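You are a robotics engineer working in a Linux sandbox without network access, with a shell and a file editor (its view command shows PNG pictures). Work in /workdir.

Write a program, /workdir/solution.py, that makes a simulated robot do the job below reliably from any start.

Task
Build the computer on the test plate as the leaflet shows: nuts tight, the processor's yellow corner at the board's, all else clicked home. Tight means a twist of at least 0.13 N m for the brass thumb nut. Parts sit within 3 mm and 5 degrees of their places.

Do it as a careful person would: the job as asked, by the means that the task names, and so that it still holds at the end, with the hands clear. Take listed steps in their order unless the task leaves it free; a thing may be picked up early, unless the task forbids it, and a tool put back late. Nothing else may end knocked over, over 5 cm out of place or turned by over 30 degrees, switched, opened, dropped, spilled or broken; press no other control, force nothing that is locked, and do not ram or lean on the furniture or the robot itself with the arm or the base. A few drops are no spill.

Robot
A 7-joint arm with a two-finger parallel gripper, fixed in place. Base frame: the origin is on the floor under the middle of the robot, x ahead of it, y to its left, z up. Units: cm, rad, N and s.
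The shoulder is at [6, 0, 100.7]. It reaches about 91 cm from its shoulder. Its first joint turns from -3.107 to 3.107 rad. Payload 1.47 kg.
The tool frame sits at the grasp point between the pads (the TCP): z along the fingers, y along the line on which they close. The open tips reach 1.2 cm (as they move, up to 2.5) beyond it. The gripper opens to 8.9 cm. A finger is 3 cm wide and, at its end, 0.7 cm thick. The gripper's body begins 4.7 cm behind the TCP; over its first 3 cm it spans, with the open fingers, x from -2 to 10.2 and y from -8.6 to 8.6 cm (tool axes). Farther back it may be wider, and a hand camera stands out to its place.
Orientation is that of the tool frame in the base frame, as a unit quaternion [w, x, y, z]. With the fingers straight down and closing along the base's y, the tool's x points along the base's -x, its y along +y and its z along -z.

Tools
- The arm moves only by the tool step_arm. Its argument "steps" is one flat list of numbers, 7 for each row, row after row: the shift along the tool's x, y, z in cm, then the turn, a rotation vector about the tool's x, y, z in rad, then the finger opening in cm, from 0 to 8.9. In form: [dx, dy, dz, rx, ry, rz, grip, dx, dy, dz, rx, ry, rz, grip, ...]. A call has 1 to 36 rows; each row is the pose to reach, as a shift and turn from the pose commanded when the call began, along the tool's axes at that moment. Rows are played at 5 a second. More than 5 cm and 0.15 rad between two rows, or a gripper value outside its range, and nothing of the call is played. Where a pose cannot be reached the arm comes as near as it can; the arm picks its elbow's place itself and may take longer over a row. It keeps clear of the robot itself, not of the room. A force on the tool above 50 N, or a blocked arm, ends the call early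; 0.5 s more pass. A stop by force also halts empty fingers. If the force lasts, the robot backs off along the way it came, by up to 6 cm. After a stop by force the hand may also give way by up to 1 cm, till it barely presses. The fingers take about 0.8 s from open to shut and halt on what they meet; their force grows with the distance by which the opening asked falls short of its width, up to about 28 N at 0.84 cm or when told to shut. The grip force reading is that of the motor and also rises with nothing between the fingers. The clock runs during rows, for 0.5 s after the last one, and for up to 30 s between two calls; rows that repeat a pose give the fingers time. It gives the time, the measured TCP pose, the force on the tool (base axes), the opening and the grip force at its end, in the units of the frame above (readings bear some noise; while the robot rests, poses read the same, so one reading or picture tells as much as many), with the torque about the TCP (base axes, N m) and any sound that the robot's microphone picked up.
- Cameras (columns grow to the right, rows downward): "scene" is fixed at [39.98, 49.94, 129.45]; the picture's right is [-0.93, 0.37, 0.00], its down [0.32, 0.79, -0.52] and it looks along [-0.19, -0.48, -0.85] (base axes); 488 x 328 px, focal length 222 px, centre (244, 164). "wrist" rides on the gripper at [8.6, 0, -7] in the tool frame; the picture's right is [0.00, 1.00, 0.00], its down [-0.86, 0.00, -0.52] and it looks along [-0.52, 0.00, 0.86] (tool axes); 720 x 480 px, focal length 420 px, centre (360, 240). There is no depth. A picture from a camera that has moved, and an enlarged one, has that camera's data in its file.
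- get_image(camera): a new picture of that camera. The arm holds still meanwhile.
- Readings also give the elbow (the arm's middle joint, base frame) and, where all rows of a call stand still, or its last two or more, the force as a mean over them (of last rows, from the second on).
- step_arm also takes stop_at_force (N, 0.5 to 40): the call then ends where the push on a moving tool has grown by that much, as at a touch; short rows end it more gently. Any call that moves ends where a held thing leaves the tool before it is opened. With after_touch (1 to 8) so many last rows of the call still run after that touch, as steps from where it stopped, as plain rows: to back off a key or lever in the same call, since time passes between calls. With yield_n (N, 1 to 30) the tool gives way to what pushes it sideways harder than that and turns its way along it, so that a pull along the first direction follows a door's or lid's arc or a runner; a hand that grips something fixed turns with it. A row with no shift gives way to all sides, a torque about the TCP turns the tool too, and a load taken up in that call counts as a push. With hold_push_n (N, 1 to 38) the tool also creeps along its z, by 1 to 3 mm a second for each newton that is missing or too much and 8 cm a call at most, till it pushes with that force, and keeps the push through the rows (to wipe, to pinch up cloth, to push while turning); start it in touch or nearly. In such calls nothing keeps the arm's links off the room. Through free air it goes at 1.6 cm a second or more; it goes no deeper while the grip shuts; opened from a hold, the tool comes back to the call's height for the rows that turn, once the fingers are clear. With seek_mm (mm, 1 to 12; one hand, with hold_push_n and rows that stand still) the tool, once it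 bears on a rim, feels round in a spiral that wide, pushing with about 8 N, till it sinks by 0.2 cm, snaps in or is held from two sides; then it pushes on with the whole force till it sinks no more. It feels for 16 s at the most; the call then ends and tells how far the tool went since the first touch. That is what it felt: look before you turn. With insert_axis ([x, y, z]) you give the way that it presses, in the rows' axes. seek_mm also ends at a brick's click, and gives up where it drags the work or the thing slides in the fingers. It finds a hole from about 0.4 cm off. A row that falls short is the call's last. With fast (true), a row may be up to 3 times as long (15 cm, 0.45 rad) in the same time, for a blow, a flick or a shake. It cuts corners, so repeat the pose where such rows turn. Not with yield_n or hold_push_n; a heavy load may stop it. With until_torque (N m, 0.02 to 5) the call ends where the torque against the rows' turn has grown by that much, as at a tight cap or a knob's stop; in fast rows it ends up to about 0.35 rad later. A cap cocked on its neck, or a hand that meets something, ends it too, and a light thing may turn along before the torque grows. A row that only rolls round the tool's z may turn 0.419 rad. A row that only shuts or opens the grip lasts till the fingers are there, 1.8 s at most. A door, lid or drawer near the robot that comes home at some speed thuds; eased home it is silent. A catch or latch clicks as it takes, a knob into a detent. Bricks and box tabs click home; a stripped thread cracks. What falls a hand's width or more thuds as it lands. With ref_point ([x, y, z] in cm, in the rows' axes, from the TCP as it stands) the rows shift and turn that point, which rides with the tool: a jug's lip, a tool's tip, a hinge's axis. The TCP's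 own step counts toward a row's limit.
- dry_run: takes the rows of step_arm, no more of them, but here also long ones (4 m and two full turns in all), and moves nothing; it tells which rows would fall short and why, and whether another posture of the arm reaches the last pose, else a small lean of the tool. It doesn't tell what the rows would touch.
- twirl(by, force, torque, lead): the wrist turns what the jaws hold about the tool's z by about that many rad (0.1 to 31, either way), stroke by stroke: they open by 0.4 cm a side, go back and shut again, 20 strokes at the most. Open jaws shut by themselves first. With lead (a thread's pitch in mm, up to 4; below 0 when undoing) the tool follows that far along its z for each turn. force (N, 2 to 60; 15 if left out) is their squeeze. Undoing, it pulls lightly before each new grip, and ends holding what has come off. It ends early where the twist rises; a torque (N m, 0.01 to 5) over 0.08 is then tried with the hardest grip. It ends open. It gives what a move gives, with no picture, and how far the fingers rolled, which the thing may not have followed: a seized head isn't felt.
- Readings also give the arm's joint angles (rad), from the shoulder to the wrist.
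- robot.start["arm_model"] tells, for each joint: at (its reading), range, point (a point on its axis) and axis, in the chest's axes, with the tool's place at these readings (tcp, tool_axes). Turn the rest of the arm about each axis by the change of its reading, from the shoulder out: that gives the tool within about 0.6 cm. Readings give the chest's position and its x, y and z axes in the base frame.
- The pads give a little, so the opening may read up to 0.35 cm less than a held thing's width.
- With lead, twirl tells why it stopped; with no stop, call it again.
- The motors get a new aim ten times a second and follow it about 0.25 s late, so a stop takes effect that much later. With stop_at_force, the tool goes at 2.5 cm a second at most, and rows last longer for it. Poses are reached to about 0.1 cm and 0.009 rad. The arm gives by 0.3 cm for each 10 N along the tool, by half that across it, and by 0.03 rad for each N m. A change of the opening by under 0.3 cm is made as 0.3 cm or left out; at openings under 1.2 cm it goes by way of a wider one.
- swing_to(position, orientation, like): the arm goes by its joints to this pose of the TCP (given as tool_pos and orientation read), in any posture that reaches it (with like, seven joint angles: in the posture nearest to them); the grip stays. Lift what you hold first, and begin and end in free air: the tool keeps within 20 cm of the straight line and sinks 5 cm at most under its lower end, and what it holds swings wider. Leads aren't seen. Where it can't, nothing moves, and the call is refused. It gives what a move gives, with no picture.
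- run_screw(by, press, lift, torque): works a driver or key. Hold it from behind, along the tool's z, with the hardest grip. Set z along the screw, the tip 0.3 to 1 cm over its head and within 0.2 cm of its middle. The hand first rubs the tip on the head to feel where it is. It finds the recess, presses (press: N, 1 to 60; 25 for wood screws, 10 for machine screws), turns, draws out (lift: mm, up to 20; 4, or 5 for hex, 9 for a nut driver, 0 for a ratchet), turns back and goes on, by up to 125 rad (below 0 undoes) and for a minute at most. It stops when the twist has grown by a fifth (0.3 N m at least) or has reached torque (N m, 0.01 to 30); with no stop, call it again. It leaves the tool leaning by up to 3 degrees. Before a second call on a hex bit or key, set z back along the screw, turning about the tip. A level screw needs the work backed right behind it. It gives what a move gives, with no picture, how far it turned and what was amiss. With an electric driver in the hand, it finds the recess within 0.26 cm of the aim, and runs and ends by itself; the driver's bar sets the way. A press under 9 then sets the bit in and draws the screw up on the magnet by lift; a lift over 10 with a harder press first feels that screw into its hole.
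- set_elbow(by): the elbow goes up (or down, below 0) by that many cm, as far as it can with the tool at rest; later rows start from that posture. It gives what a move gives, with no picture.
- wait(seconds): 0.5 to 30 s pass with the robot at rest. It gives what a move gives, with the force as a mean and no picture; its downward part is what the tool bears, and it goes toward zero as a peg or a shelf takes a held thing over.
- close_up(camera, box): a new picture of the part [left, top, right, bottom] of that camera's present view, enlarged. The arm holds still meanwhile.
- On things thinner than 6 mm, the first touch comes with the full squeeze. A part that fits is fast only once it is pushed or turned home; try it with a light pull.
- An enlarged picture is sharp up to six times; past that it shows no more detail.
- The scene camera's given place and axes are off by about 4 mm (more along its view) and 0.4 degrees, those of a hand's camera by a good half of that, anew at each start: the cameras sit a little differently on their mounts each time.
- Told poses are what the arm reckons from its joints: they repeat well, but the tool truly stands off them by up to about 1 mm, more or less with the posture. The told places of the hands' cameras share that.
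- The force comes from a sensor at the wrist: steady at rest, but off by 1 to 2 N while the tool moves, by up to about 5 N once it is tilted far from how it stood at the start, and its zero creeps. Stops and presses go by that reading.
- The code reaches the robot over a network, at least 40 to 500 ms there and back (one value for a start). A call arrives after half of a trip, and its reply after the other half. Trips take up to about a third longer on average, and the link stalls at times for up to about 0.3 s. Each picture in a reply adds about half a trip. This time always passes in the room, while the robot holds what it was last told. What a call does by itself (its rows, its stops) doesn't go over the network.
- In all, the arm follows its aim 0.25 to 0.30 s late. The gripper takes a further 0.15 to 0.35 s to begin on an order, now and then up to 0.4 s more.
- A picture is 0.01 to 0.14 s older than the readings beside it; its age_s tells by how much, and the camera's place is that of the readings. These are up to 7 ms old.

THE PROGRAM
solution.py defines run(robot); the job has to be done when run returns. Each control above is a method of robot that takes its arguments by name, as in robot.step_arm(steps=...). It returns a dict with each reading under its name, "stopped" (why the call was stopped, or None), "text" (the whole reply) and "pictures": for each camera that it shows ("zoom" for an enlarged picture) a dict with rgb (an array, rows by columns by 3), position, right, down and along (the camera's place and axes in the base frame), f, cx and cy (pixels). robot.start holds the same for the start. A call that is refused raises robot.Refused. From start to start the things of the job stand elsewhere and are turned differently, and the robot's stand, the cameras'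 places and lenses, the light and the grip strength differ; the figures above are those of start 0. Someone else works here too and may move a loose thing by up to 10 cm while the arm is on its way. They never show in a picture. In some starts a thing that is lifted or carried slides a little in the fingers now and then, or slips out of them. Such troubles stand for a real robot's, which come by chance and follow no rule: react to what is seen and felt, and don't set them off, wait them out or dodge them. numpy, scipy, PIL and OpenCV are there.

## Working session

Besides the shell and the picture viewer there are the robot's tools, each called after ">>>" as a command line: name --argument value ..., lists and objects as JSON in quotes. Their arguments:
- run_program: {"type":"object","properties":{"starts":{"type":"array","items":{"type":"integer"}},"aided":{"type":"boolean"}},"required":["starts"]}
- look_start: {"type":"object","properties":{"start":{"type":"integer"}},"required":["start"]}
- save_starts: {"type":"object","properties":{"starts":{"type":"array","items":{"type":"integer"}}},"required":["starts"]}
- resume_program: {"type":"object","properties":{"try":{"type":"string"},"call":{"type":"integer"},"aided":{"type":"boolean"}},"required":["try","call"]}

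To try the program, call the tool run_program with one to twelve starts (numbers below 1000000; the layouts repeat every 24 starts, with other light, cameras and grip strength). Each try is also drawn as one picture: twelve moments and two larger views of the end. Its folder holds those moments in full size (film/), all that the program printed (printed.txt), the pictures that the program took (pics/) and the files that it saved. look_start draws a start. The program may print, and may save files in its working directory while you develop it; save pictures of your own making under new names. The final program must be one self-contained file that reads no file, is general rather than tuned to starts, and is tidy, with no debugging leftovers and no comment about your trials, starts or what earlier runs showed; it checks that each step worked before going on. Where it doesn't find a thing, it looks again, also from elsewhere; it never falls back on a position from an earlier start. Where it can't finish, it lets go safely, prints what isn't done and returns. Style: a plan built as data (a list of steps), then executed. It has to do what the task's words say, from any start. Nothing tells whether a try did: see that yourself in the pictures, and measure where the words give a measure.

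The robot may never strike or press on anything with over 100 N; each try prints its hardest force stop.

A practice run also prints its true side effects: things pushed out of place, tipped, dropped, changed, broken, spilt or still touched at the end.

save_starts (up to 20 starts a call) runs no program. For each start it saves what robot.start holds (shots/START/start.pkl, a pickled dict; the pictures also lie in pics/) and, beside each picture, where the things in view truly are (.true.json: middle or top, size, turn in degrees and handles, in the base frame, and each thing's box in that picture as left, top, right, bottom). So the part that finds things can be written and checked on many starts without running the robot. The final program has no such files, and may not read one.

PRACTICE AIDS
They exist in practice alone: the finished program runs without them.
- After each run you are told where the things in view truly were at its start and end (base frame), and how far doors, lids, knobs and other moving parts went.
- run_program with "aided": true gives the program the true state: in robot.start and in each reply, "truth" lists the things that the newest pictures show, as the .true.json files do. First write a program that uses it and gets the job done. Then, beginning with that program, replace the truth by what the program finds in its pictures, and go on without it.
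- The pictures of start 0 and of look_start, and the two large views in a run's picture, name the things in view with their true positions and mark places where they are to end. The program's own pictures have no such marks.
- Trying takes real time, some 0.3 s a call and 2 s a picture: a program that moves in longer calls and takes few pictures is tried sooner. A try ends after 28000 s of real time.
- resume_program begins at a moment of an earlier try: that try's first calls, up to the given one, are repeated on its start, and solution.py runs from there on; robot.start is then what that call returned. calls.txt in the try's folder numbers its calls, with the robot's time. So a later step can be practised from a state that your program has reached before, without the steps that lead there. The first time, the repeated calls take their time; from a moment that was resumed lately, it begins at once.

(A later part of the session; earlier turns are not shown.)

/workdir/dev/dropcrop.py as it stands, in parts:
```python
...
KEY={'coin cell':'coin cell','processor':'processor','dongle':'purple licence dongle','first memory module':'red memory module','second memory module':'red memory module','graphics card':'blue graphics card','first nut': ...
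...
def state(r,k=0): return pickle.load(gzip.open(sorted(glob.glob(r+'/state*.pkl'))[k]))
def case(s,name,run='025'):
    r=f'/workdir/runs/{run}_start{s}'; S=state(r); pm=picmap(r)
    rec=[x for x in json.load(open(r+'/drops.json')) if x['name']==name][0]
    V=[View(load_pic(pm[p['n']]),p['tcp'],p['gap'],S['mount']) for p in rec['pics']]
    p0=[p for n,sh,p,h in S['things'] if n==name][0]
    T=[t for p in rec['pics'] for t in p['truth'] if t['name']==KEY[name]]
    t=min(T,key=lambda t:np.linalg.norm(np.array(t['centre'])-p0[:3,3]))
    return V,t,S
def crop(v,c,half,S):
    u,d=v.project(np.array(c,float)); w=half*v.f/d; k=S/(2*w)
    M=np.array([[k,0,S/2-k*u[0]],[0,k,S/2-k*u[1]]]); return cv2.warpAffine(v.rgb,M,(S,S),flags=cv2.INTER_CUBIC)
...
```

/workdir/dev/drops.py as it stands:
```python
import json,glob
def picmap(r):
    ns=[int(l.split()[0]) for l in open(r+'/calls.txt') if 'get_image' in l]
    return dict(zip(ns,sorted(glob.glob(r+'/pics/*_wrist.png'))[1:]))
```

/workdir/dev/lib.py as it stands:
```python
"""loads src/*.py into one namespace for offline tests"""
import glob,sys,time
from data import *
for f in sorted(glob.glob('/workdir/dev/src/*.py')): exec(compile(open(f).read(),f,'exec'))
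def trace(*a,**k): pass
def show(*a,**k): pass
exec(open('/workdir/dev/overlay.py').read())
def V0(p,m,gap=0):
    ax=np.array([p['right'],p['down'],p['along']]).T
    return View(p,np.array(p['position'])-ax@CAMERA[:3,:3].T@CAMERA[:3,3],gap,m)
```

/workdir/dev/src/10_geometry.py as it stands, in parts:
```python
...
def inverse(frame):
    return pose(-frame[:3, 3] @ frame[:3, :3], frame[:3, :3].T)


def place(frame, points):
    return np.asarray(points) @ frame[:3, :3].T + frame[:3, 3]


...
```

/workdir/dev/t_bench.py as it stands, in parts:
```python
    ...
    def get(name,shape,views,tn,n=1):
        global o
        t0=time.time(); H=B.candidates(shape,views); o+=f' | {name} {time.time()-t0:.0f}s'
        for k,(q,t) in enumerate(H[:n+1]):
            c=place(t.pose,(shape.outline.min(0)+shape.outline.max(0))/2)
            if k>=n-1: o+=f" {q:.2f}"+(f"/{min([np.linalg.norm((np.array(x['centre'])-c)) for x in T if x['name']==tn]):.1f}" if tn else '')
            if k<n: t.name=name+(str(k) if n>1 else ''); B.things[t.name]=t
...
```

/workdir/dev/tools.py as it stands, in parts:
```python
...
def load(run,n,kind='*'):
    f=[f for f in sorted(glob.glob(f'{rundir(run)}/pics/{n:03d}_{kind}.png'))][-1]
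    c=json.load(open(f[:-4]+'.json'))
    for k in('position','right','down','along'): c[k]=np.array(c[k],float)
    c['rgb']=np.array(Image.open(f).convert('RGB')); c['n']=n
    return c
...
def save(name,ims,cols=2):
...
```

```bash
cd /workdir/runs; for d in 026_start*; do echo == $d; grep -E "LIFT|TROUBLE|DROPPED|STATE|held|Error|END" $d/log.txt | cut -c1-170 | awk '/LIFT/{n++} !/LIFT/{print}' | head -70; done
```

```text
== 026_start0
[83 185] held motherboard 0.874 [ 0.04  0.01 -0.03] [-2.12  3.97 -4.44] 3.190 [1.35 1.34]
[85 187] held motherboard 0.895 [ 0.04  0.01 -0.03] [-1.66  3.9  -4.64] 3.190 [1.38 1.36]
[100 211] STATE 100 1
[113 234]    ! ['stopped in row 4: the held thing left the tool; the commanded pose is now the measured one']
[113 234] TROUBLE graphics card the arm was stopped on its way: stopped in row 4: the held thing left the tool; the commanded pose is now the measured one 5.864
[129 257] DROPPED graphics card (73.18,5.54,74.82|176.1 t0.1)  true-est=[-2.56  0.23 -2.02] yaw=176.0 tilt=76
[129 257] STATE 129 1
[143 278] held first memory module 1.000 [-0.    0.    0.04] [ 1.04 -2.99 -1.96] 0.600 [1.64 1.63 1.61 1.4  1.38 0.75]
[152 294] held first memory module 1.000 [-0.01  0.    0.09] [ 1.5  -1.73 -2.66] 0.600 [1.64 1.63 1.61 1.4  1.38 0.66]
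[161 309] held first memory module 1.000 [-0.02  0.    0.08] [ 0.96 -4.83 -1.01] 0.600 [1.64 1.63 1.61 1.39 1.38 0.73]
[170 325] held first memory module 1.000 [-0.03  0.01  0.05] [ 1.47 -3.89 -1.37] 0.600 [1.64 1.63 1.61 1.6  1.38 0.65]
[179 340] held first memory module 1.000 [-0.02  0.    0.02] [ 0.89 -3.53 -1.05] 0.600 [1.64 1.62 1.61 1.6  1.39 0.7 ]
[188 356] held first memory module 1.000 [-0.03  0.    0.02] [ 0.85 -2.56 -1.03] 0.600 [1.64 1.62 1.61 1.59 1.38 0.66]
[197 371] held first memory module 1.000 [-0.03  0.    0.04] [ 0.74 -2.8  -1.03] 0.600 [1.63 1.62 1.61 1.6  1.38 0.66]
[217 404] held second memory module 1.000 [-0.03  0.    0.05] [ 1.55 -4.02 -2.6 ] 0.600 [1.63 1.62 1.61 1.59 1.37 0.71]
[226 419] held second memory module 1.000 [-0.02  0.    0.04] [ 1.45 -3.76 -1.86] 0.600 [1.63 1.61 1.61 1.59 1.37 0.71]
[235 435] held second memory module 1.000 [-0.02  0.    0.04] [ 1.26 -3.26 -1.89] 0.600 [1.63 1.62 1.61 1.59 1.57 0.69]
[244 450] held second memory module 1.000 [-0.02  0.    0.04] [ 0.98 -2.56 -1.34] 0.600 [1.63 1.62 1.6  1.59 1.38 0.65]
[253 466] held second memory module 1.000 [-0.02  0.    0.03] [ 1.18 -2.59 -1.7 ] 0.600 [1.63 1.62 1.6  1.59 1.57 0.66]
[262 481] held second memory module 1.000 [-0.03  0.01  0.04] [ 1.3  -3.5  -1.59] 0.600 [1.64 1.62 1.61 1.58 1.57 0.66]
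[271 496] held second memory module 0.833 [-0.07  0.    0.05] [ 0.41  7.89 -0.19] 0.600 [1.29 1.35 0.83 0.78 0.73 0.66]
[291 528] held dongle 0.667 [-0.03  0.    0.04] [-0.01 -6.41 -0.01] 0.920 [0.9  0.88 0.13 0.12 0.2  0.2 ]
[300 544] held dongle 0.667 [-0.02 -0.    0.05] [-0.02 -4.7   0.01] 0.890 [ 0.89  0.88 -0.01  0.12  0.16  0.2 ]
[309 559] held dongle 0.667 [-0.01 -0.   -0.07] [-0.03 -1.94  0.03] 0.890 [0.89 0.87 0.21 0.1  0.08 0.19]
[318 575] held dongle 0.667 [-0.03  0.    0.04] [-0.01 -7.27 -0.01] 0.890 [0.91 0.9  0.23 0.24 0.23 0.17]
[327 590] held dongle 0.667 [-0.03  0.    0.03] [-0.   -7.64 -0.01] 0.890 [ 0.9   0.88 -0.02  0.12  0.16  0.18]
[336 606] held dongle 0.667 [-0.04  0.    0.04] [-0.01 -9.54  0.  ] 0.890 [0.91 0.89 0.16 0.13 0.2  0.21]
[345 621] held dongle 0.667 [-0.04  0.    0.03] [ 0.03 -8.34 -0.04] 0.890 [0.89 0.89 0.06 0.05 0.03 0.18]
[372 662] held coin cell 1.000 [-0.02  0.01 -0.03] [ 1.16  5.21 -0.01] 1.960 [1.91 1.89]
[381 678] held coin cell 1.000 [-0.02  0.02 -0.03] [ 0.75  4.19 -0.  ] 1.960 [1.88 1.86]
[390 693] held coin cell 1.000 [-0.02  0.01 -0.03] [ 1.1   4.39 -0.01] 1.960 [1.89 1.88]
[399 709] held coin cell 1.000 [-0.02  0.02 -0.03] [ 0.42  4.12 -0.  ] 1.960 [1.87 1.85]
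[400 711]    ! ['stopped in row 7: the held thing left the tool; the commanded pose is now the measured one']
[400 711] TROUBLE coin cell the arm was stopped on its way: stopped in row 7: the held thing left the tool; the commanded pose is now the measured one 1.370
[418 739] DROPPED coin cell (66.79,-5.05,75.84|-93.6 t0.1)  true-est=[0.01 0.05 0.  ] yaw=-94.0 tilt=0
[418 739] STATE 418 1
[439 769] held processor 0.914 [-0.02  0.01  0.02] [  0.06 -11.84   0.38] 3.290 [1.66]
[440 772]    ! ['stopped in row 6: the held thing left the tool; the commanded pose is now the measured one']
[440 772] TROUBLE processor the arm was stopped on its way: stopped in row 6: the held thing left the tool; the commanded pose is now the measured one 1.266
[458 800] DROPPED processor (60.79,-4.63,75.85|-93.8 t0.1)  true-est=[-0.09  0.33 -0.06] yaw=-90.0 tilt=0
[458 800] STATE 458 1
[458 800] STATE 458 1
[458 800] END cpu 82.369 pics 73 MB 419
== 026_start10
[80 156] held motherboard 0.774 [ 0.03  0.   -0.03] [2.68 0.44 0.44] 3.180 [1.12 1.11]
[82 157] held motherboard 0.786 [ 0.03  0.   -0.03] [2.44 0.57 0.5 ] 3.180 [1.13 1.11]
[99 180] STATE 99 1
[114 202] held graphics card 0.723 [ 0.    0.02 -0.02] [2.96 0.56 0.34] 0.940 [1.18 1.15 0.84 0.77 0.88 0.78]
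[123 216] held graphics card 0.783 [ 0.01  0.01 -0.02] [0.88 0.54 1.32] 0.940 [1.21 1.19 1.15 0.61 0.62 0.62]
[132 231] held graphics card 0.761 [ 0.01  0.01 -0.01] [ 0.85 -0.03  1.13] 0.940 [1.19 1.18 1.15 0.64 0.61 0.6 ]
[141 244] held graphics card 0.458 [-0.   -0.    0.09] [ -0.27 -20.27   4.82] 0.940 [0.63 0.39 0.38 0.29 0.28 0.41]
[150 258] held graphics card 0.851 [ 0.05 -0.01  0.05] [  1.19 -10.12   2.  ] 0.940 [1.32 1.31 1.29 0.77 0.73 0.62]
[159 271] held graphics card 0.766 [ 0.01  0.02 -0.04] [ 1.6  -5.07  0.81] 0.940 [1.23 1.23 1.19 0.7  0.81 0.49]
[168 285] held graphics card 0.830 [ 0.    0.02 -0.11] [ 0.71 -5.5   1.12] 0.940 [1.28 1.26 0.7  0.55 0.62 0.61]
[175 297]    ! ['stopped in row 5: the held thing left the tool; the commanded pose is now the measured one']
[175 297] TROUBLE graphics card the arm was stopped on its way: stopped in row 5: the held thing left the tool; the commanded pose is now the measured one 6.344
[191 317] DROPPED graphics card (66.33,6.02,74.81|174.7 t0.1)  true-est=[-0.01  0.04 -0.01] yaw=175.0 tilt=1
[191 317] STATE 191 1
[205 336] held first memory module 1.000 [0.   0.01 0.01] [ 1.28 -2.59  1.55] 0.590 [1.64 1.62 1.61 1.39 1.42 0.95]
[214 349] held first memory module 0.308 [ 0.09 -0.    0.36] [ -0.02 -12.17   0.7 ] 0.590 [0.62 0.57 0.59 0.59 0.57 0.54]
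[223 364] held first memory module 0.833 [-0.03 -0.03 -0.12] [-3.01  0.17  2.71] 0.590 [1.34 1.3  1.29 1.24 0.65 0.68]
[232 378] held first memory module 0.833 [-0.03 -0.03 -0.13] [-3.25  0.41  2.7 ] 0.590 [1.34 1.3  1.26 1.24 0.67 0.69]
[241 392] held first memory module 0.909 [-0.08  0.   -0.65] [ 0.27 20.92  0.58] 0.590 [1.42 1.29 1.28 1.24 0.62 0.6 ]
[250 406] held first memory module 0.833 [-0.02 -0.03 -0.09] [-3.05  0.47  2.42] 0.590 [1.35 1.31 1.28 1.25 0.64 0.66]
[259 420] held first memory module 0.833 [-0.04 -0.03 -0.15] [-3.2   0.21  2.19] 0.590 [1.35 1.31 1.28 1.24 0.66 0.62]
[279 449] held second memory module 1.000 [ 0.01  0.01 -0.03] [ 0.07 -4.19  0.82] 0.590 [1.64 1.62 1.6  1.58 1.34 0.95]
[288 463] held second memory module 1.000 [0.01 0.01 0.01] [ 0.52 -3.41  1.09] 0.590 [1.64 1.62 1.59 1.58 1.42 0.95]
[297 477] held second memory module 1.000 [ 0.    0.01 -0.05] [ 1.33 -1.41 -0.96] 0.590 [1.63 1.62 1.6  1.57 1.35 0.87]
[306 491] held second memory module 1.000 [0.   0.01 0.01] [ 1.4  -3.33 -1.13] 0.590 [1.63 1.62 1.6  1.58 1.41 0.95]
[315 504] held second memory module 1.000 [0.11 0.   0.14] [ 0.92 -0.38 -1.22] 0.590 [1.62 1.44 1.42 1.36 1.3  1.18]
[324 518] held second memory module 0.833 [-0.01 -0.03 -0.03] [-2.66  1.28  1.27] 0.590 [1.31 1.27 1.25 1.18 0.72 0.7 ]
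[333 531] held second memory module 0.750 [-0.11 -0.03 -0.04] [-0.85 14.41 -2.05] 0.590 [1.14 1.2  1.04 0.98 0.83 0.72]
[351 558]    ! ['stopped in row 7: the held thing left the tool; the commanded pose is now the measured one']
[351 558] TROUBLE dongle the arm was stopped on its way: stopped in row 7: the held thing left the tool; the commanded pose is now the measured one 9.409
[369 582] DROPPED dongle (65.29,-4.87,74.81|-95.0 t0.1)  true-est=[ 0.31  1.97 -1.01] yaw=85.0 tilt=96
[369 582] STATE 369 1
[389 608] held coin cell 0.864 [-0.    0.   -0.07] [ 0.72 -2.33  0.  ] 1.960 [1.39 1.37]
[398 621] held coin cell 0.864 [ 0.    0.02 -0.16] [ 0.6  -8.67  0.01] 1.990 [1.42 1.41]
[407 635] held coin cell 0.864 [ 0.01  0.02 -0.16] [  0.44 -11.21   0.01] 1.990 [1.47 1.45]
[414 646]    ! ['stopped in row 4: the held thing left the tool; the commanded pose is now the measured one']
[414 646] TROUBLE coin cell the arm was stopped on its way: stopped in row 4: the held thing left the tool; the commanded pose is now the measured one 5.002
[431 668] DROPPED coin cell (59.62,-4.39,75.83|-95.2 t0.1)  true-est=[ 0.08 -0.31  0.01] yaw=-93.0 tilt=0
[431 668] STATE 431 1
[452 696] held processor 0.897 [-0.02 -0.   -0.05] [ 0.81 -8.98 -0.92] 3.290 [1.69]
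[461 710] held processor 0.897 [-0.02 -0.   -0.05] [ 0.26 -8.52 -0.11] 3.290 [1.64]
[470 724] held processor 0.897 [-0.02 -0.   -0.02] [  0.45 -11.99  -0.33] 3.290 [1.65]
[479 738] held processor 0.897 [-0.02 -0.01 -0.02] [ 0.6  -8.5  -0.63] 3.290 [1.65]
[488 753] held processor 0.897 [-0.01 -0.    0.02] [  0.39 -11.64  -0.24] 3.290 [1.68]
[493 760] STATE 493 1
[493 760] END cpu 75.386 pics 75 MB 404
== 026_start12
[83 178] held motherboard 0.855 [ 0.01 -0.   -0.  ] [ 6.85 -1.68  0.47] 3.200 [1.24 1.21]
[85 180] held motherboard 0.842 [-0. -0. -0.] [ 6.76 -5.32  0.51] 3.200 [1.23 1.21]
[100 202] STATE 100 1
[115 225] held graphics card 0.896 [ 0.02 -0.   -0.01] [ 0.85 -3.96  2.66] 0.950 [1.49 1.47 1.45 0.97 0.96 1.08]
[124 240] held graphics card 0.896 [ 0.02 -0.01 -0.  ] [ 0.24 -3.21  3.39] 0.950 [1.45 1.44 1.42 0.97 0.91 0.94]
[133 255] held graphics card 0.553 [-0.02 -0.01 -0.05] [-1.51  1.03  2.05] 0.950 [0.83 0.79 0.62 0.61 0.56 0.63]
[142 270] held graphics card 0.600 [-0.03  0.    0.2 ] [-0.55 18.97  4.1 ] 0.950 [0.87 0.9  0.89 0.85 0.82 0.36]
[151 285] held graphics card 0.620 [ 0.01  0.01 -0.03] [-0.73  8.17  2.94] 0.950 [0.94 0.93 0.89 0.9  0.72 0.5 ]
[160 300] held graphics card 0.784 [0.02 0.   0.08] [ 0.85 -2.29  1.82] 0.950 [1.27 1.17 1.15 1.15 0.99 1.  ]
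[169 314] held graphics card 0.824 [ 0.02  0.01 -0.09] [-0.35  6.05  2.  ] 0.950 [1.32 1.2  1.18 0.89 0.86 0.92]
[178 330] held graphics card 0.809 [-0.02  0.01 -0.18] [-1.26  2.23  0.82] 0.950 [1.39 1.34 1.32 0.72 0.77 0.78]
[187 345] held graphics card 0.732 [-0.1   0.01  0.87] [-0.63 38.35  3.23] 0.950 [1.25 1.25 1.19 1.29 0.95 0.93]
[196 360] held graphics card 0.652 [-0.07  0.   -0.45] [ 0.04 13.32 -3.27] 0.950 [1.23 0.65 0.66 0.67 0.71 0.7 ]
[216 391] held first memory module 1.000 [0.04 0.01 0.03] [ 0.57 -1.62 -0.25] 0.590 [1.64 1.61 1.4  1.38 1.37 1.42]
[225 406] held first memory module 1.000 [0.04 0.01 0.05] [ 1.   -4.63 -1.08] 0.590 [1.63 1.61 1.4  1.38 1.39 1.43]
[234 421] held first memory module 1.000 [0.04 0.01 0.09] [ 0.22 -4.09 -0.48] 0.590 [1.64 1.62 1.4  1.39 1.43 1.41]
[243 436] held first memory module 1.000 [0.04 0.01 0.08] [ 0.57 -4.96 -0.58] 0.590 [1.63 1.62 1.4  1.39 1.44 1.42]
[252 450] held first memory module 1.000 [-0.01  0.   -0.  ] [ -0.66 -10.58  -0.42] 0.590 [1.64 1.63 1.61 1.38 0.87 0.85]
[261 465] held first memory module 1.000 [-0.02  0.    0.03] [ -0.15 -11.24  -0.  ] 0.590 [1.64 1.63 1.61 1.39 1.37 0.86]
[270 480] held first memory module 1.000 [-0.02  0.01  0.01] [  0.91 -10.57  -1.08] 0.590 [1.64 1.63 1.4  1.39 1.37 0.8 ]
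[290 511] held second memory module 1.000 [ 0.04 -0.   -0.03] [ 0.84 -4.35 -2.85] 0.590 [1.63 1.61 1.6  1.39 1.37 0.86]
[299 526] held second memory module 0.542 [ 0.01 -0.01 -0.12] [-0.11  0.82 -0.6 ] 0.590 [0.88 0.86 0.86 0.72 0.71 0.7 ]
[308 540] held second memory module 0.583 [ 0.01 -0.   -0.11] [-0.1   1.21 -0.31] 0.590 [0.92 0.91 0.89 0.77 0.72 0.7 ]
[317 556] held second memory module 0.583 [-0.    0.   -0.09] [ 0.04  1.54 -0.16] 0.590 [0.92 0.91 0.85 0.73 0.72 0.69]
[326 571] held second memory module 0.583 [-0.    0.   -0.08] [ 0.07  1.63 -0.2 ] 0.590 [0.92 0.91 0.78 0.73 0.71 0.69]
[335 586] held second memory module 0.583 [-0.    0.   -0.09] [ 0.06  1.83 -0.14] 0.590 [0.92 0.9  0.74 0.73 0.71 0.7 ]
[344 601] held second memory module 0.583 [ 0.    0.   -0.09] [ 0.07  1.25 -0.08] 0.590 [0.92 0.87 0.86 0.73 0.72 0.69]
[364 632] held dongle 0.667 [-0.03  0.    0.03] [ 0.02 -7.18 -0.02] 0.880 [0.89 0.87 0.09 0.04 0.13 0.19]
[373 648] held dongle 0.667 [-0.03 -0.    0.03] [-0.01 -7.02  0.02] 0.880 [0.9  0.88 0.08 0.03 0.15 0.06]
[382 662] held dongle 0.667 [-0.03  0.    0.03] [ 0.02 -6.81 -0.02] 0.880 [0.9  0.89 0.07 0.03 0.18 0.21]
[391 677] held dongle 0.667 [-0.02  0.    0.01] [ 0.03 -4.99 -0.02] 0.880 [0.88 0.87 0.08 0.05 0.11 0.18]
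[400 692] held dongle 0.667 [-0.02 -0.    0.  ] [ 0.01 -4.71  0.  ] 0.880 [0.88 0.86 0.07 0.04 0.18 0.17]
[409 707] held dongle 0.667 [-0.02 -0.    0.01] [-0.01 -5.46  0.03] 0.920 [0.89 0.87 0.06 0.11 0.23 0.19]
[418 722] held dongle 0.667 [-0.04  0.    0.04] [ 0.02 -8.38 -0.02] 0.880 [0.9  0.88 0.06 0.03 0.13 0.09]
[444 760] held coin cell 0.864 [ 0.03  0.02 -0.01] [ -0.05 -14.48  -0.01] 1.960 [1.45 1.43]
[453 775] held coin cell 0.909 [ 0.03  0.02 -0.02] [ -0.06 -13.16  -0.  ] 1.960 [1.54 1.51]
[462 790] held coin cell 0.955 [0.01 0.01 0.01] [ 0.19 -7.97 -0.  ] 1.960 [1.53 1.51]
[471 805] held coin cell 0.909 [ 0.01  0.01 -0.  ] [  0.13 -14.64   0.01] 1.960 [1.38 1.44]
[480 820] held coin cell 0.909 [ 0.03  0.02 -0.03] [  0.02 -12.57  -0.  ] 1.960 [1.48 1.46]
[489 835] held coin cell 0.955 [ 0.01  0.01 -0.02] [ 0.02 -7.52  0.  ] 1.960 [1.51 1.49]
[516 874] held processor 0.776 [-0.01  0.01  0.01] [ 0.65 -9.44 -0.61] 3.280 [1.41]
[525 890] held processor 0.793 [-0.01 -0.   -0.04] [ -0.25 -13.26   0.39] 3.280 [1.47]
[534 905] held processor 0.793 [-0.01 -0.   -0.05] [  0.12 -11.79  -0.09] 3.280 [1.48]
[543 920] held processor 0.793 [ 0.02 -0.    0.02] [ -0.53 -14.75   0.77] 3.280 [1.43]
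[552 935] held processor 0.793 [0.03 0.   0.03] [ -0.53 -17.42   0.87] 3.280 [1.47]
[557 944] STATE 557 1
[557 944] END cpu 83.795 pics 77 MB 419
== 026_start3
[76 155]    ! ['stopped in row 16: the held thing left the tool; the commanded pose is now the measured one']
[76 155] TROUBLE motherboard the arm was stopped on its way: stopped in row 16: the held thing left the tool; the commanded pose is now the measured one
[100 184]    ! ['stopped in row 6: the held thing left the tool; the commanded pose is now the measured one']
[100 184] TROUBLE motherboard the motherboard does not come up
[127 215] held motherboard 0.879 [-0.08  0.01  0.28] [  -3.3  -117.51    3.21] 3.180 [1.33 1.3 ]
[129 217] held motherboard 0.908 [-0.09  0.01  0.28] [  -1.82 -120.82    4.65] 3.180 [1.38 1.36]
[142 234] STATE 142 1
[158 255] held graphics card 0.860 [-0.02  0.02 -0.01] [-2.66 -0.34  2.24] 0.960 [1.4  1.39 1.32 1.1  1.18 1.17]
[167 268] held graphics card 0.897 [-0.03  0.02  0.49] [-1.22  5.23  2.02] 0.960 [1.26 1.5  1.49 1.23 1.2  0.97]
[176 282] held graphics card 0.880 [-0.01  0.02  0.  ] [-1.74 -0.45  0.94] 0.960 [1.46 1.44 1.17 0.96 0.99 1.06]
[185 295] held graphics card 0.708 [-0.04  0.03 -0.06] [ 0.48 -0.44 -2.33] 0.960 [1.18 1.09 1.02 0.82 0.64 0.51]
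[194 308] held graphics card 0.729 [-0.04  0.03 -0.06] [ 0.55 -0.42 -3.56] 0.960 [1.19 1.11 1.05 1.04 0.88 0.53]
[203 322] held graphics card 0.708 [-0.04  0.03 -0.06] [-0.06  0.25 -3.4 ] 0.960 [1.2  1.14 1.09 0.84 0.69 0.64]
[212 336] held graphics card 0.783 [-0.05  0.04 -0.1 ] [ 1.8  -0.82 -4.75] 0.960 [1.25 1.14 1.04 0.74 0.49 0.45]
[221 350] held graphics card 0.702 [-0.04  0.03 -0.07] [-0.69  0.6  -2.67] 0.960 [1.19 1.14 1.07 0.83 0.73 0.65]
[230 364] held graphics card 0.689 [-0.05  0.03 -0.1 ] [ 0.38 -0.83 -2.87] 0.960 [1.16 1.13 1.02 0.78 0.61 0.49]
[239 377] held graphics card 0.723 [-0.05  0.04 -0.11] [ 0.   -0.65 -5.67] 0.960 [1.18 1.09 1.   0.74 0.57 0.6 ]
[260 406] held first memory module 0.966 [-0.    0.01  0.22] [-0.2   3.03  2.92] 0.590 [1.57 1.55 1.6  1.58 1.56 0.64]
[269 420] held first memory module 0.966 [0.   0.01 0.22] [-0.15  3.51  3.09] 0.590 [1.56 1.54 1.59 1.57 1.56 0.66]
[278 434] held first memory module 0.966 [0.   0.01 0.23] [-0.66  3.1   3.45] 0.590 [1.56 1.55 1.59 1.57 1.56 0.62]
[287 448] held first memory module 0.862 [-0.06  0.02  0.3 ] [-0.23 -7.57  3.14] 0.590 [1.42 1.44 1.4  1.36 1.21 1.17]
[296 461] held first memory module 0.893 [0.07 0.   0.1 ] [ -0.83 -14.08   4.67] 0.590 [1.45 1.39 1.23 1.11 0.94 0.82]
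[305 475] held first memory module 0.862 [0.06 0.01 0.16] [ -0.13 -12.03   4.12] 0.590 [1.41 1.38 1.22 1.1  0.95 0.83]
[314 489] held first memory module 0.862 [0.07 0.01 0.15] [  0.02 -11.41   3.75] 0.590 [1.41 1.38 1.19 1.08 0.95 0.87]
[334 518] held second memory module 1.000 [ 0.02  0.01 -0.04] [-1.15 -2.35  2.64] 0.590 [1.63 1.61 1.6  1.58 1.56 0.73]
[343 532] held second memory module 1.000 [ 0.02  0.02 -0.04] [-0.73 -3.27  2.39] 0.590 [1.63 1.61 1.59 1.58 1.56 0.79]
[352 546] held second memory module 1.000 [ 0.02  0.01 -0.01] [-0.04 -1.66  2.12] 0.590 [1.63 1.61 1.6  1.59 1.57 0.78]
[361 559] held second memory module 1.000 [ 0.02  0.01 -0.02] [-0.18 -2.73  2.34] 0.590 [1.62 1.61 1.59 1.58 1.57 0.75]
[370 573] held second memory module 1.000 [ 0.02  0.01 -0.02] [-0.31 -1.7   2.57] 0.590 [1.62 1.61 1.59 1.58 1.56 0.82]
[379 587] held second memory module 1.000 [0.07 0.02 0.44] [-1.12 -6.92  3.2 ] 0.590 [1.68 1.67 1.65 1.64 1.62 1.6 ]
[388 600] held second memory module 1.000 [0.02 0.02 0.04] [ 0.04 -3.1   1.65] 0.590 [1.63 1.61 1.6  1.58 1.57 0.75]
[408 628] held dongle 0.667 [ 0.03 -0.   -0.02] [ 0.16  7.04 -0.14] 0.890 [0.9  0.88 0.15 0.2  0.31 0.28]
[417 642] held dongle 0.667 [ 0.03 -0.   -0.02] [ 0.16  6.68 -0.13] 0.890 [0.9  0.88 0.19 0.28 0.26 0.32]
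[426 656] held dongle 0.667 [ 0.02 -0.   -0.04] [ 0.05  4.51 -0.04] 0.890 [0.89 0.88 0.26 0.38 0.36 0.31]
[435 669] held dongle 0.667 [ 0.03 -0.   -0.02] [ 0.19  6.73 -0.16] 0.890 [0.89 0.88 0.32 0.22 0.22 0.27]
[444 683] held dongle 0.583 [ 0.   -0.    0.08] [-0.12  2.62  0.1 ] 0.890 [0.72 0.78 0.66 0.29 0.36 0.36]
[453 697] held dongle 0.667 [0.01 0.   0.07] [-0.15  1.62  0.13] 0.890 [0.87 0.85 0.36 0.32 0.38 0.34]
[462 710] held dongle 0.667 [ 0.03 -0.   -0.07] [-0.01  5.87 -0.  ] 0.890 [0.9  0.88 0.17 0.19 0.3  0.27]
[463 712]    ! ['stopped in row 7: the held thing left the tool; the commanded pose is now the measured one']
[463 712] TROUBLE dongle the arm was stopped on its way: stopped in row 7: the held thing left the tool; the commanded pose is now the measured one 1.628
[480 735] DROPPED dongle (69.18,3.72,74.82|-88.5 t0.1)  true-est=[ 0.01 -0.03 -0.02] yaw=-91.0 tilt=0
[480 735] STATE 480 1
[500 760] held coin cell 1.000 [-0.03  0.02 -0.01] [ 0.23 -1.59  0.02] 1.960 [1.42 1.45]
[509 773] held coin cell 1.000 [-0.03  0.02 -0.02] [0.19 1.7  0.01] 1.960 [1.44 1.43]
[518 787] held coin cell 0.909 [-0.02  0.03 -0.02] [ 0.48 -2.68  0.04] 1.960 [1.34 1.34]
[527 801] held coin cell 1.000 [-0.02  0.02 -0.02] [ 0.12 -0.11  0.  ] 1.960 [1.46 1.44]
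[536 814] held coin cell 0.955 [-0.02  0.02 -0.04] [ 0.27 -2.54  0.02] 1.960 [1.38 1.37]
[545 828] held coin cell 0.955 [-0.04  0.03 -0.04] [0.46 4.71 0.03] 1.960 [1.46 1.45]
[572 863] held processor 0.810 [-0.    0.02  0.01] [  0.08 -10.05   0.28] 3.290 [1.51]
[581 877] held processor 0.810 [-0.01  0.02  0.01] [ 0.06 -8.8   0.32] 3.290 [1.53]
[590 890] held processor 0.810 [-0.01  0.02  0.02] [-0.31 -8.93  0.83] 3.290 [1.51]
[599 904] held processor 0.793 [-0.01  0.02  0.03] [-0.28 -9.44  0.84] 3.290 [1.49]
[604 911]    ! ['stopped in row 1: the held thing left the tool; the commanded pose is now the measured one']
[605 912]    ! ['stopped in row 3: the held thing left the tool; the commanded pose is now the measured one']
[605 912] TROUBLE processor early 0.885
[620 934] DROPPED processor (57.47,3.53,75.85|-89.0 t0.1)  true-est=[-0.67  0.06 -0.06] yaw=-89.0 tilt=0
[620 934] STATE 620 1
[620 934] STATE 620 1
[620 934] END cpu 84.761 pics 91 MB 361
```

```bash
cd /workdir/dev; cat > /tmp/a.py <<'E'
from dropcrop import *
for run,ss in (('025',(4,9,11,12,18)),('026',(0,10,3))):
  for s in ss:
    r=f'/workdir/runs/{run}_start{s}'; S=state(r); L=S['level']
    hold=[p for n,sh,p,h in S['things'] if n=='parts holder'][0]
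    for rec in json.load(open(r+'/drops.json')):
        name=rec['name']; p0=[p for n,sh,p,h in S['things'] if n==name][0]
        T=[t for p in rec['pics'] for t in p['truth'] if t['name']==KEY[name]]
        if not T: print(run,s,name,'none'); continue
        t=min(T,key=lambda t:np.linalg.norm(np.array(t['centre'])-p0[:3,3]))
        c=np.array(t['centre'])
        print(run,s,name[:13].ljust(13),'d',(c-p0[:3,3])[:2].round(1),'h %.2f'%(c[2]-L),'inholder',place(inverse(hold),c).round(1),'tilt',t.get('tilt'),'yaw',t.get('yaw'),'size',t.get('size'))
print(t)
E
PYTHONPATH=. python3 /tmp/a.py; cat data.py; cat t_bench.py
```

```text
from tools import *
import pickle
SETS={int(f.split('start')[1].split('/')[0]):f for f in sorted(glob.glob('/workdir/runs/01[67]_*/data.pkl'))}
def data(s): return pickle.load(open(SETS[s],'rb'))
def truths(L):
    T={}
    for d in L:
        for t in d['truth']: T[(t['name'],tuple(t['centre']))]=t
    return list(T.values())
from lib import *
M=pickle.load(open('mounts.pkl','rb')); ims=[]
for s in [int(a) for a in sys.argv[1:]] or SETS:
    L=data(s); V=[V0(d["pic"],M[s]) for d in L if d['tag']=='survey']; C=[V0(d["pic"],M[s]) for d in L if d['tag']=='calib']; T=truths(L)
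    B=Bench(object()); o=f'{s}'
    def get(name,shape,views,tn,n=1):
        global o
        t0=time.time(); H=B.candidates(shape,views); o+=f' | {name} {time.time()-t0:.0f}s'
        for k,(q,t) in enumerate(H[:n+1]):
            c=place(t.pose,(shape.outline.min(0)+shape.outline.max(0))/2)
            if k>=n-1: o+=f" {q:.2f}"+(f"/{min([np.linalg.norm((np.array(x['centre'])-c)) for x in T if x['name']==tn]):.1f}" if tn else '')
            if k<n: t.name=name+(str(k) if n>1 else ''); B.things[t.name]=t
    get('parts holder',STOCKED_HOLDER,V,None); get('test plate',PLATE,V,'test plate'); get('motherboard',BOARD,V,'motherboard')
    h=B.things['parts holder']; h.shape=HOLDER
    for name,(shape,pocket) in POCKETS.items(): B.things[name]=Thing(name,shape,h.pose@pocket,h)
    t0=time.time(); B.map_clutter(V); o+=f' map {time.time()-t0:.1f}s'
    get('nut',NUT,V+C,'brass thumb nut',4); get('sink',SINK,V+C,'heat sink'); get('fan',FAN,V+C,'processor fan'); get('module',MODULE,V+C,'yellow power module')
    B.map_clutter(V); print(o,flush=True)
    te=B.terrain(); im=np.dstack([np.clip(B.clutter*12+(B.clutter>0)*60,0,255),np.clip((te.fine-74)*40+(te.fine>74.1)*60,0,255),B.ground*90]).astype(np.uint8)
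    for p in B.free_spots(B.things['module'].centre): cv2.circle(im,tuple(int(x) for x in cells(p)),15,(255,255,255),-1)
    ims.append(cv2.resize(im.transpose(1,0,2)[::-1,::-1],None,fx=.24,fy=.24,interpolation=cv2.INTER_AREA))
save('a',ims[:9],3)
import resource; print('rss MB',resource.getrusage(resource.RUSAGE_SELF).ru_maxrss/1024)Traceback (most recent call last):
  File "/tmp/a.py", line 1, in <module>
    from dropcrop import *
  File "/workdir/dev/dropcrop.py", line 1, in <module>
    from lib import *
  File "/workdir/dev/lib.py", line 3, in <module>
    from data import *
  File "/workdir/dev/data.py", line 1, in <module>
    from tools import *
  File "/workdir/dev/tools.py", line 1, in <module>
    import numpy as np, json, glob, cv2
ModuleNotFoundError: No module named 'cv2'
```

```bash
cd /workdir/dev; echo $PYTHONPATH; cp /tmp/a.py t_a.py; python3 t_a.py
```

```text
025 4 coin cell     d [-0.7 -0.7] h 1.78 inholder [ 8.6 -0.1  1. ] tilt 52 yaw -87.0 size [2.0, 2.0, 0.3]
025 4 processor     d [-0.3  0.2] h 2.18 inholder [ 7.6 -5.8  1.4] tilt 0 yaw -91.0 size [3.8, 3.8, 0.4]
025 4 dongle        d [ 0.  -0.1] h 3.08 inholder [7.9 6.2 2.3] tilt 0 yaw -93.0 size [1.7, 0.9, 4.2]
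025 4 first memory  d [2.2 0.9] h 1.48 inholder [-4.2 -4.1  0.7] tilt 78 yaw -95.0 size [13.3, 0.6, 3.2]
025 4 second memory d [-1.8  1.2] h 1.48 inholder [-4.2 -4.1  0.7] tilt 78 yaw -95.0 size [13.3, 0.6, 3.2]
025 4 graphics card d [-2.2  2.7] h 1.98 inholder [-5.7  3.8  1.2] tilt 90 yaw -108.0 size [1.0, 10.0, 5.8]
025 4 first nut     d [ 3.7 -8.7] h 1.18 inholder [-13.  -24.    0.4] tilt 0 yaw -55.0 size [1.9, 1.9, 2.1]
025 4 third nut     d [-0.8  2.3] h 1.08 inholder [-17.7 -21.1   0.3] tilt 90 yaw 20.0 size [1.9, 1.9, 2.1]
025 4 power module  d [-0.3  1.1] h 0.78 inholder [-28.5 -24.3  -0. ] tilt 90 yaw -170.0 size [1.2, 5.2, 3.6]
025 4 heat sink     d [-0.1 -0.7] h 1.68 inholder [ -0.4 -20.    0.9] tilt 0 yaw 180.0 size [8.6, 5.6, 3.0]
025 4 fan           d [0.2 0.1] h 0.88 inholder [  6.6 -18.8   0.1] tilt 0 yaw 8.0 size [5.0, 5.0, 1.5]
025 9 coin cell     d [0.1 0.9] h 1.68 inholder [6.9 0.6 0.9] tilt 129 yaw 49.0 size [2.0, 2.0, 0.3]
025 9 processor     d [-0.1 -0.2] h 1.98 inholder [ 8.  -5.6  1.2] tilt 0 yaw -89.0 size [3.8, 3.8, 0.4]
025 9 dongle        d [5.4 2.5] h 0.38 inholder [ 5.4 11.6 -0.4] tilt 90 yaw -19.0 size [1.7, 0.9, 4.2]
025 9 first memory  d [-0.1 -0.5] h 2.98 inholder [-2.7 -6.3  2.2] tilt 5 yaw -89.0 size [13.3, 0.6, 3.2]
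025 9 second memory d [-0.1 -0.1] h 2.38 inholder [-3.1 -2.3  1.6] tilt 0 yaw -89.0 size [13.3, 0.6, 3.2]
025 9 graphics card d [-0.8 -1.7] h 1.98 inholder [-1.5  5.4  1.2] tilt 105 yaw -9.0 size [1.0, 10.0, 5.8]
025 9 second nut    d [-2.7 -1.7] h 0.88 inholder [-19.3 -20.7   0.1] tilt 90 yaw 51.0 size [1.9, 1.9, 2.1]
025 9 third nut     d [ 0.  -0.1] h 0.98 inholder [-30.7 -19.6   0.2] tilt 0 yaw -163.0 size [1.9, 1.9, 2.1]
025 9 power module  d [-5.2  1.7] h 0.58 inholder [-2.2 16.  -0.2] tilt 90 yaw -17.0 size [1.2, 5.2, 3.6]
025 9 heat sink     d [ 0.1 -0.1] h 1.48 inholder [ -7.1 -15.7   0.7] tilt 0 yaw 80.0 size [8.6, 5.6, 3.0]
025 9 fan           d [-0.2 -0. ] h 0.68 inholder [  8.2 -17.9  -0.1] tilt 0 yaw 132.0 size [5.0, 5.0, 1.5]
025 11 coin cell     d [-0.2 -5.6] h 0.24 inholder [13.4  0.3 -0.6] tilt 180 yaw 93.0 size [2.0, 2.0, 0.3]
025 11 processor     d [-0.1 -0.1] h 2.04 inholder [ 7.9 -5.6  1.2] tilt 0 yaw -85.0 size [3.8, 3.8, 0.4]
025 11 dongle        d [-0.  -0.1] h 2.94 inholder [7.9 6.2 2.1] tilt 0 yaw -88.0 size [1.7, 0.9, 4.2]
025 11 first memory  d [ 2.4 -0.1] h 2.04 inholder [-3.1 -3.8  1.2] tilt 125 yaw -90.0 size [13.3, 0.6, 3.2]
025 11 second memory d [-1.9 -0. ] h 1.34 inholder [-3.2 -4.1  0.5] tilt 98 yaw -90.0 size [13.3, 0.6, 3.2]
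025 11 graphics card d [-1.9 -2.3] h 2.14 inholder [-0.9  4.3  1.3] tilt 96 yaw -9.0 size [1.0, 10.0, 5.8]
025 11 first nut     d [-0.  -1.8] h 0.94 inholder [-41.9 -19.4   0.2] tilt 90 yaw 145.0 size [1.9, 1.9, 2.1]
025 11 second nut    d [1.3 0.9] h 0.94 inholder [-19.2 -21.2   0.2] tilt 90 yaw 56.0 size [1.9, 1.9, 2.1]
025 11 third nut     d [-0.1  0. ] h 1.04 inholder [-31.3 -20.    0.3] tilt 0 yaw -175.0 size [1.9, 1.9, 2.1]
025 11 power module  d [-0.5 -0.1] h 0.64 inholder [ 6.7 23.  -0.2] tilt 90 yaw 61.0 size [1.2, 5.2, 3.6]
025 11 heat sink     d [-0.4  0. ] h 1.54 inholder [ -9.3 -20.    0.8] tilt 0 yaw -175.0 size [8.6, 5.6, 3.0]
025 12 coin cell     d [-0.2  1. ] h 1.67 inholder [6.8 0.4 0.9] tilt 138 yaw 121.0 size [2.0, 2.0, 0.3]
025 12 processor     d [1.3 0.1] h 2.07 inholder [ 7.8 -4.2  1.3] tilt 0 yaw -85.0 size [3.8, 3.8, 0.4]
025 12 dongle        d [ 0.  -0.1] h 2.97 inholder [7.9 6.2 2.2] tilt 0 yaw -85.0 size [1.7, 0.9, 4.2]
025 12 first memory  d [-0.4 -0.1] h 2.97 inholder [-3.2 -6.6  2.2] tilt 5 yaw -90.0 size [13.3, 0.6, 3.2]
025 12 second memory d [ 0.1 -0. ] h 2.47 inholder [-3.1 -2.1  1.7] tilt 0 yaw -86.0 size [13.3, 0.6, 3.2]
025 12 graphics card d [-2.8  0. ] h 1.77 inholder [-3.4  3.4  1. ] tilt 81 yaw -176.0 size [1.0, 10.0, 5.8]
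025 12 first nut     d [ 0.1 -0.1] h 1.07 inholder [-42.8 -19.9   0.3] tilt 0 yaw 94.0 size [1.9, 1.9, 2.1]
025 12 third nut     d [ 0.1 -0.1] h 1.07 inholder [-28.5 -18.1   0.3] tilt 0 yaw -174.0 size [1.9, 1.9, 2.1]
025 12 power module  d [-0.5 -0.5] h 0.67 inholder [-23.  -22.8  -0.1] tilt 90 yaw -29.0 size [1.2, 5.2, 3.6]
025 12 fan           d [ 0.1 -0.3] h 0.77 inholder [  1.8 -16.7  -0. ] tilt 0 yaw 43.0 size [5.0, 5.0, 1.5]
025 18 coin cell     d [-2.5 -2.9] h 0.99 inholder [10.4 -2.3  0.2] tilt 180 yaw 20.0 size [2.0, 2.0, 0.3]
025 18 dongle        d [ 0. -0.] h 2.89 inholder [7.8 6.2 2.1] tilt 0 yaw -84.0 size [1.7, 0.9, 4.2]
025 18 first memory  d [-0.3  0.2] h 3.09 inholder [-3.4 -6.5  2.3] tilt 3 yaw -87.0 size [13.3, 0.6, 3.2]
025 18 second memory d [-0. -0.] h 2.39 inholder [-3.2 -2.2  1.6] tilt 0 yaw -84.0 size [13.3, 0.6, 3.2]
025 18 graphics card d [-2.8 -0.2] h 1.59 inholder [-3.3  3.4  0.8] tilt 76 yaw -174.0 size [1.0, 10.0, 5.8]
025 18 first nut     d [-0.1  0.1] h 0.99 inholder [-34.7 -20.7   0.2] tilt 0 yaw -93.0 size [1.9, 1.9, 2.1]
025 18 second nut    d [0. 0.] h 0.99 inholder [-29.3 -15.4   0.2] tilt 0 yaw 156.0 size [1.9, 1.9, 2.1]
025 18 third nut     d [-0.1 -0. ] h 0.99 inholder [-38.1 -16.3   0.2] tilt 0 yaw -110.0 size [1.9, 1.9, 2.1]
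025 18 power module  d [-0.3 -0.6] h 1.79 inholder [  0.9 -15.6   1. ] tilt 180 yaw 70.0 size [1.2, 5.2, 3.6]
025 18 heat sink     d [0.1 0.1] h 1.49 inholder [-10.9 -14.2   0.7] tilt 0 yaw -97.0 size [8.6, 5.6, 3.0]
025 18 fan           d [-0.2  0.1] h 0.69 inholder [ -6.3 -22.3  -0.1] tilt 0 yaw 90.0 size [5.0, 5.0, 1.5]
026 0 graphics card d [-3.   0.2] h 1.67 inholder [-3.2  3.2  0.9] tilt 76 yaw 176.0 size [1.0, 10.0, 5.8]
026 0 coin cell     d [-0.  0.] h 1.97 inholder [7.8 0.5 1.2] tilt 0 yaw -94.0 size [2.0, 2.0, 0.3]
026 0 processor     d [-0.1  0.4] h 1.97 inholder [ 7.5 -5.6  1.2] tilt 0 yaw -90.0 size [3.8, 3.8, 0.4]
026 10 graphics card d [-0.5  0.1] h 3.68 inholder [-3.2  5.7  2.9] tilt 1 yaw 175.0 size [1.0, 10.0, 5.8]
026 10 dongle        d [0.2 2. ] h 1.88 inholder [5.8 6.2 1.1] tilt 96 yaw 85.0 size [1.7, 0.9, 4.2]
026 10 coin cell     d [ 0.  -0.3] h 1.98 inholder [8.1 0.5 1.2] tilt 0 yaw -93.0 size [2.0, 2.0, 0.3]
026 3 dongle        d [ 0. -0.] h 2.87 inholder [7.8 6.2 2.1] tilt 0 yaw -91.0 size [1.7, 0.9, 4.2]
026 3 processor     d [-0.7  0.1] h 1.97 inholder [ 7.7 -6.2  1.2] tilt 0 yaw -89.0 size [3.8, 3.8, 0.4]
{'name': 'processor', 'centre': [56.8, 3.6, 76.0], 'size': [3.8, 3.8, 0.4], 'yaw': -89.0, 'tilt': 0, 'foot_top_z': [75.8, 76.2]}
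```

```bash
cd /workdir/dev; cat > t_a.py <<'E'
from dropcrop import *
V,t,S=case(0,'graphics card','026')
print(t,len(V))
ims=[crop(v,t['centre'],8,640) for v in V]
while len(ims)<4: ims.append(ims[0]*0)
Image.fromarray((255*(np.vstack([np.hstack(ims[:2]),np.hstack(ims[2:4])])/255)**.75).astype(np.uint8)).save('/workdir/view/a.png')
E
python3 t_a.py
```

```text
{'name': 'blue graphics card', 'centre': [70.2, 5.8, 75.7], 'size': [1.0, 10.0, 5.8], 'yaw': 176.0, 'tilt': 76, 'foot_top_z': [74.5, 76.9]} 4
```

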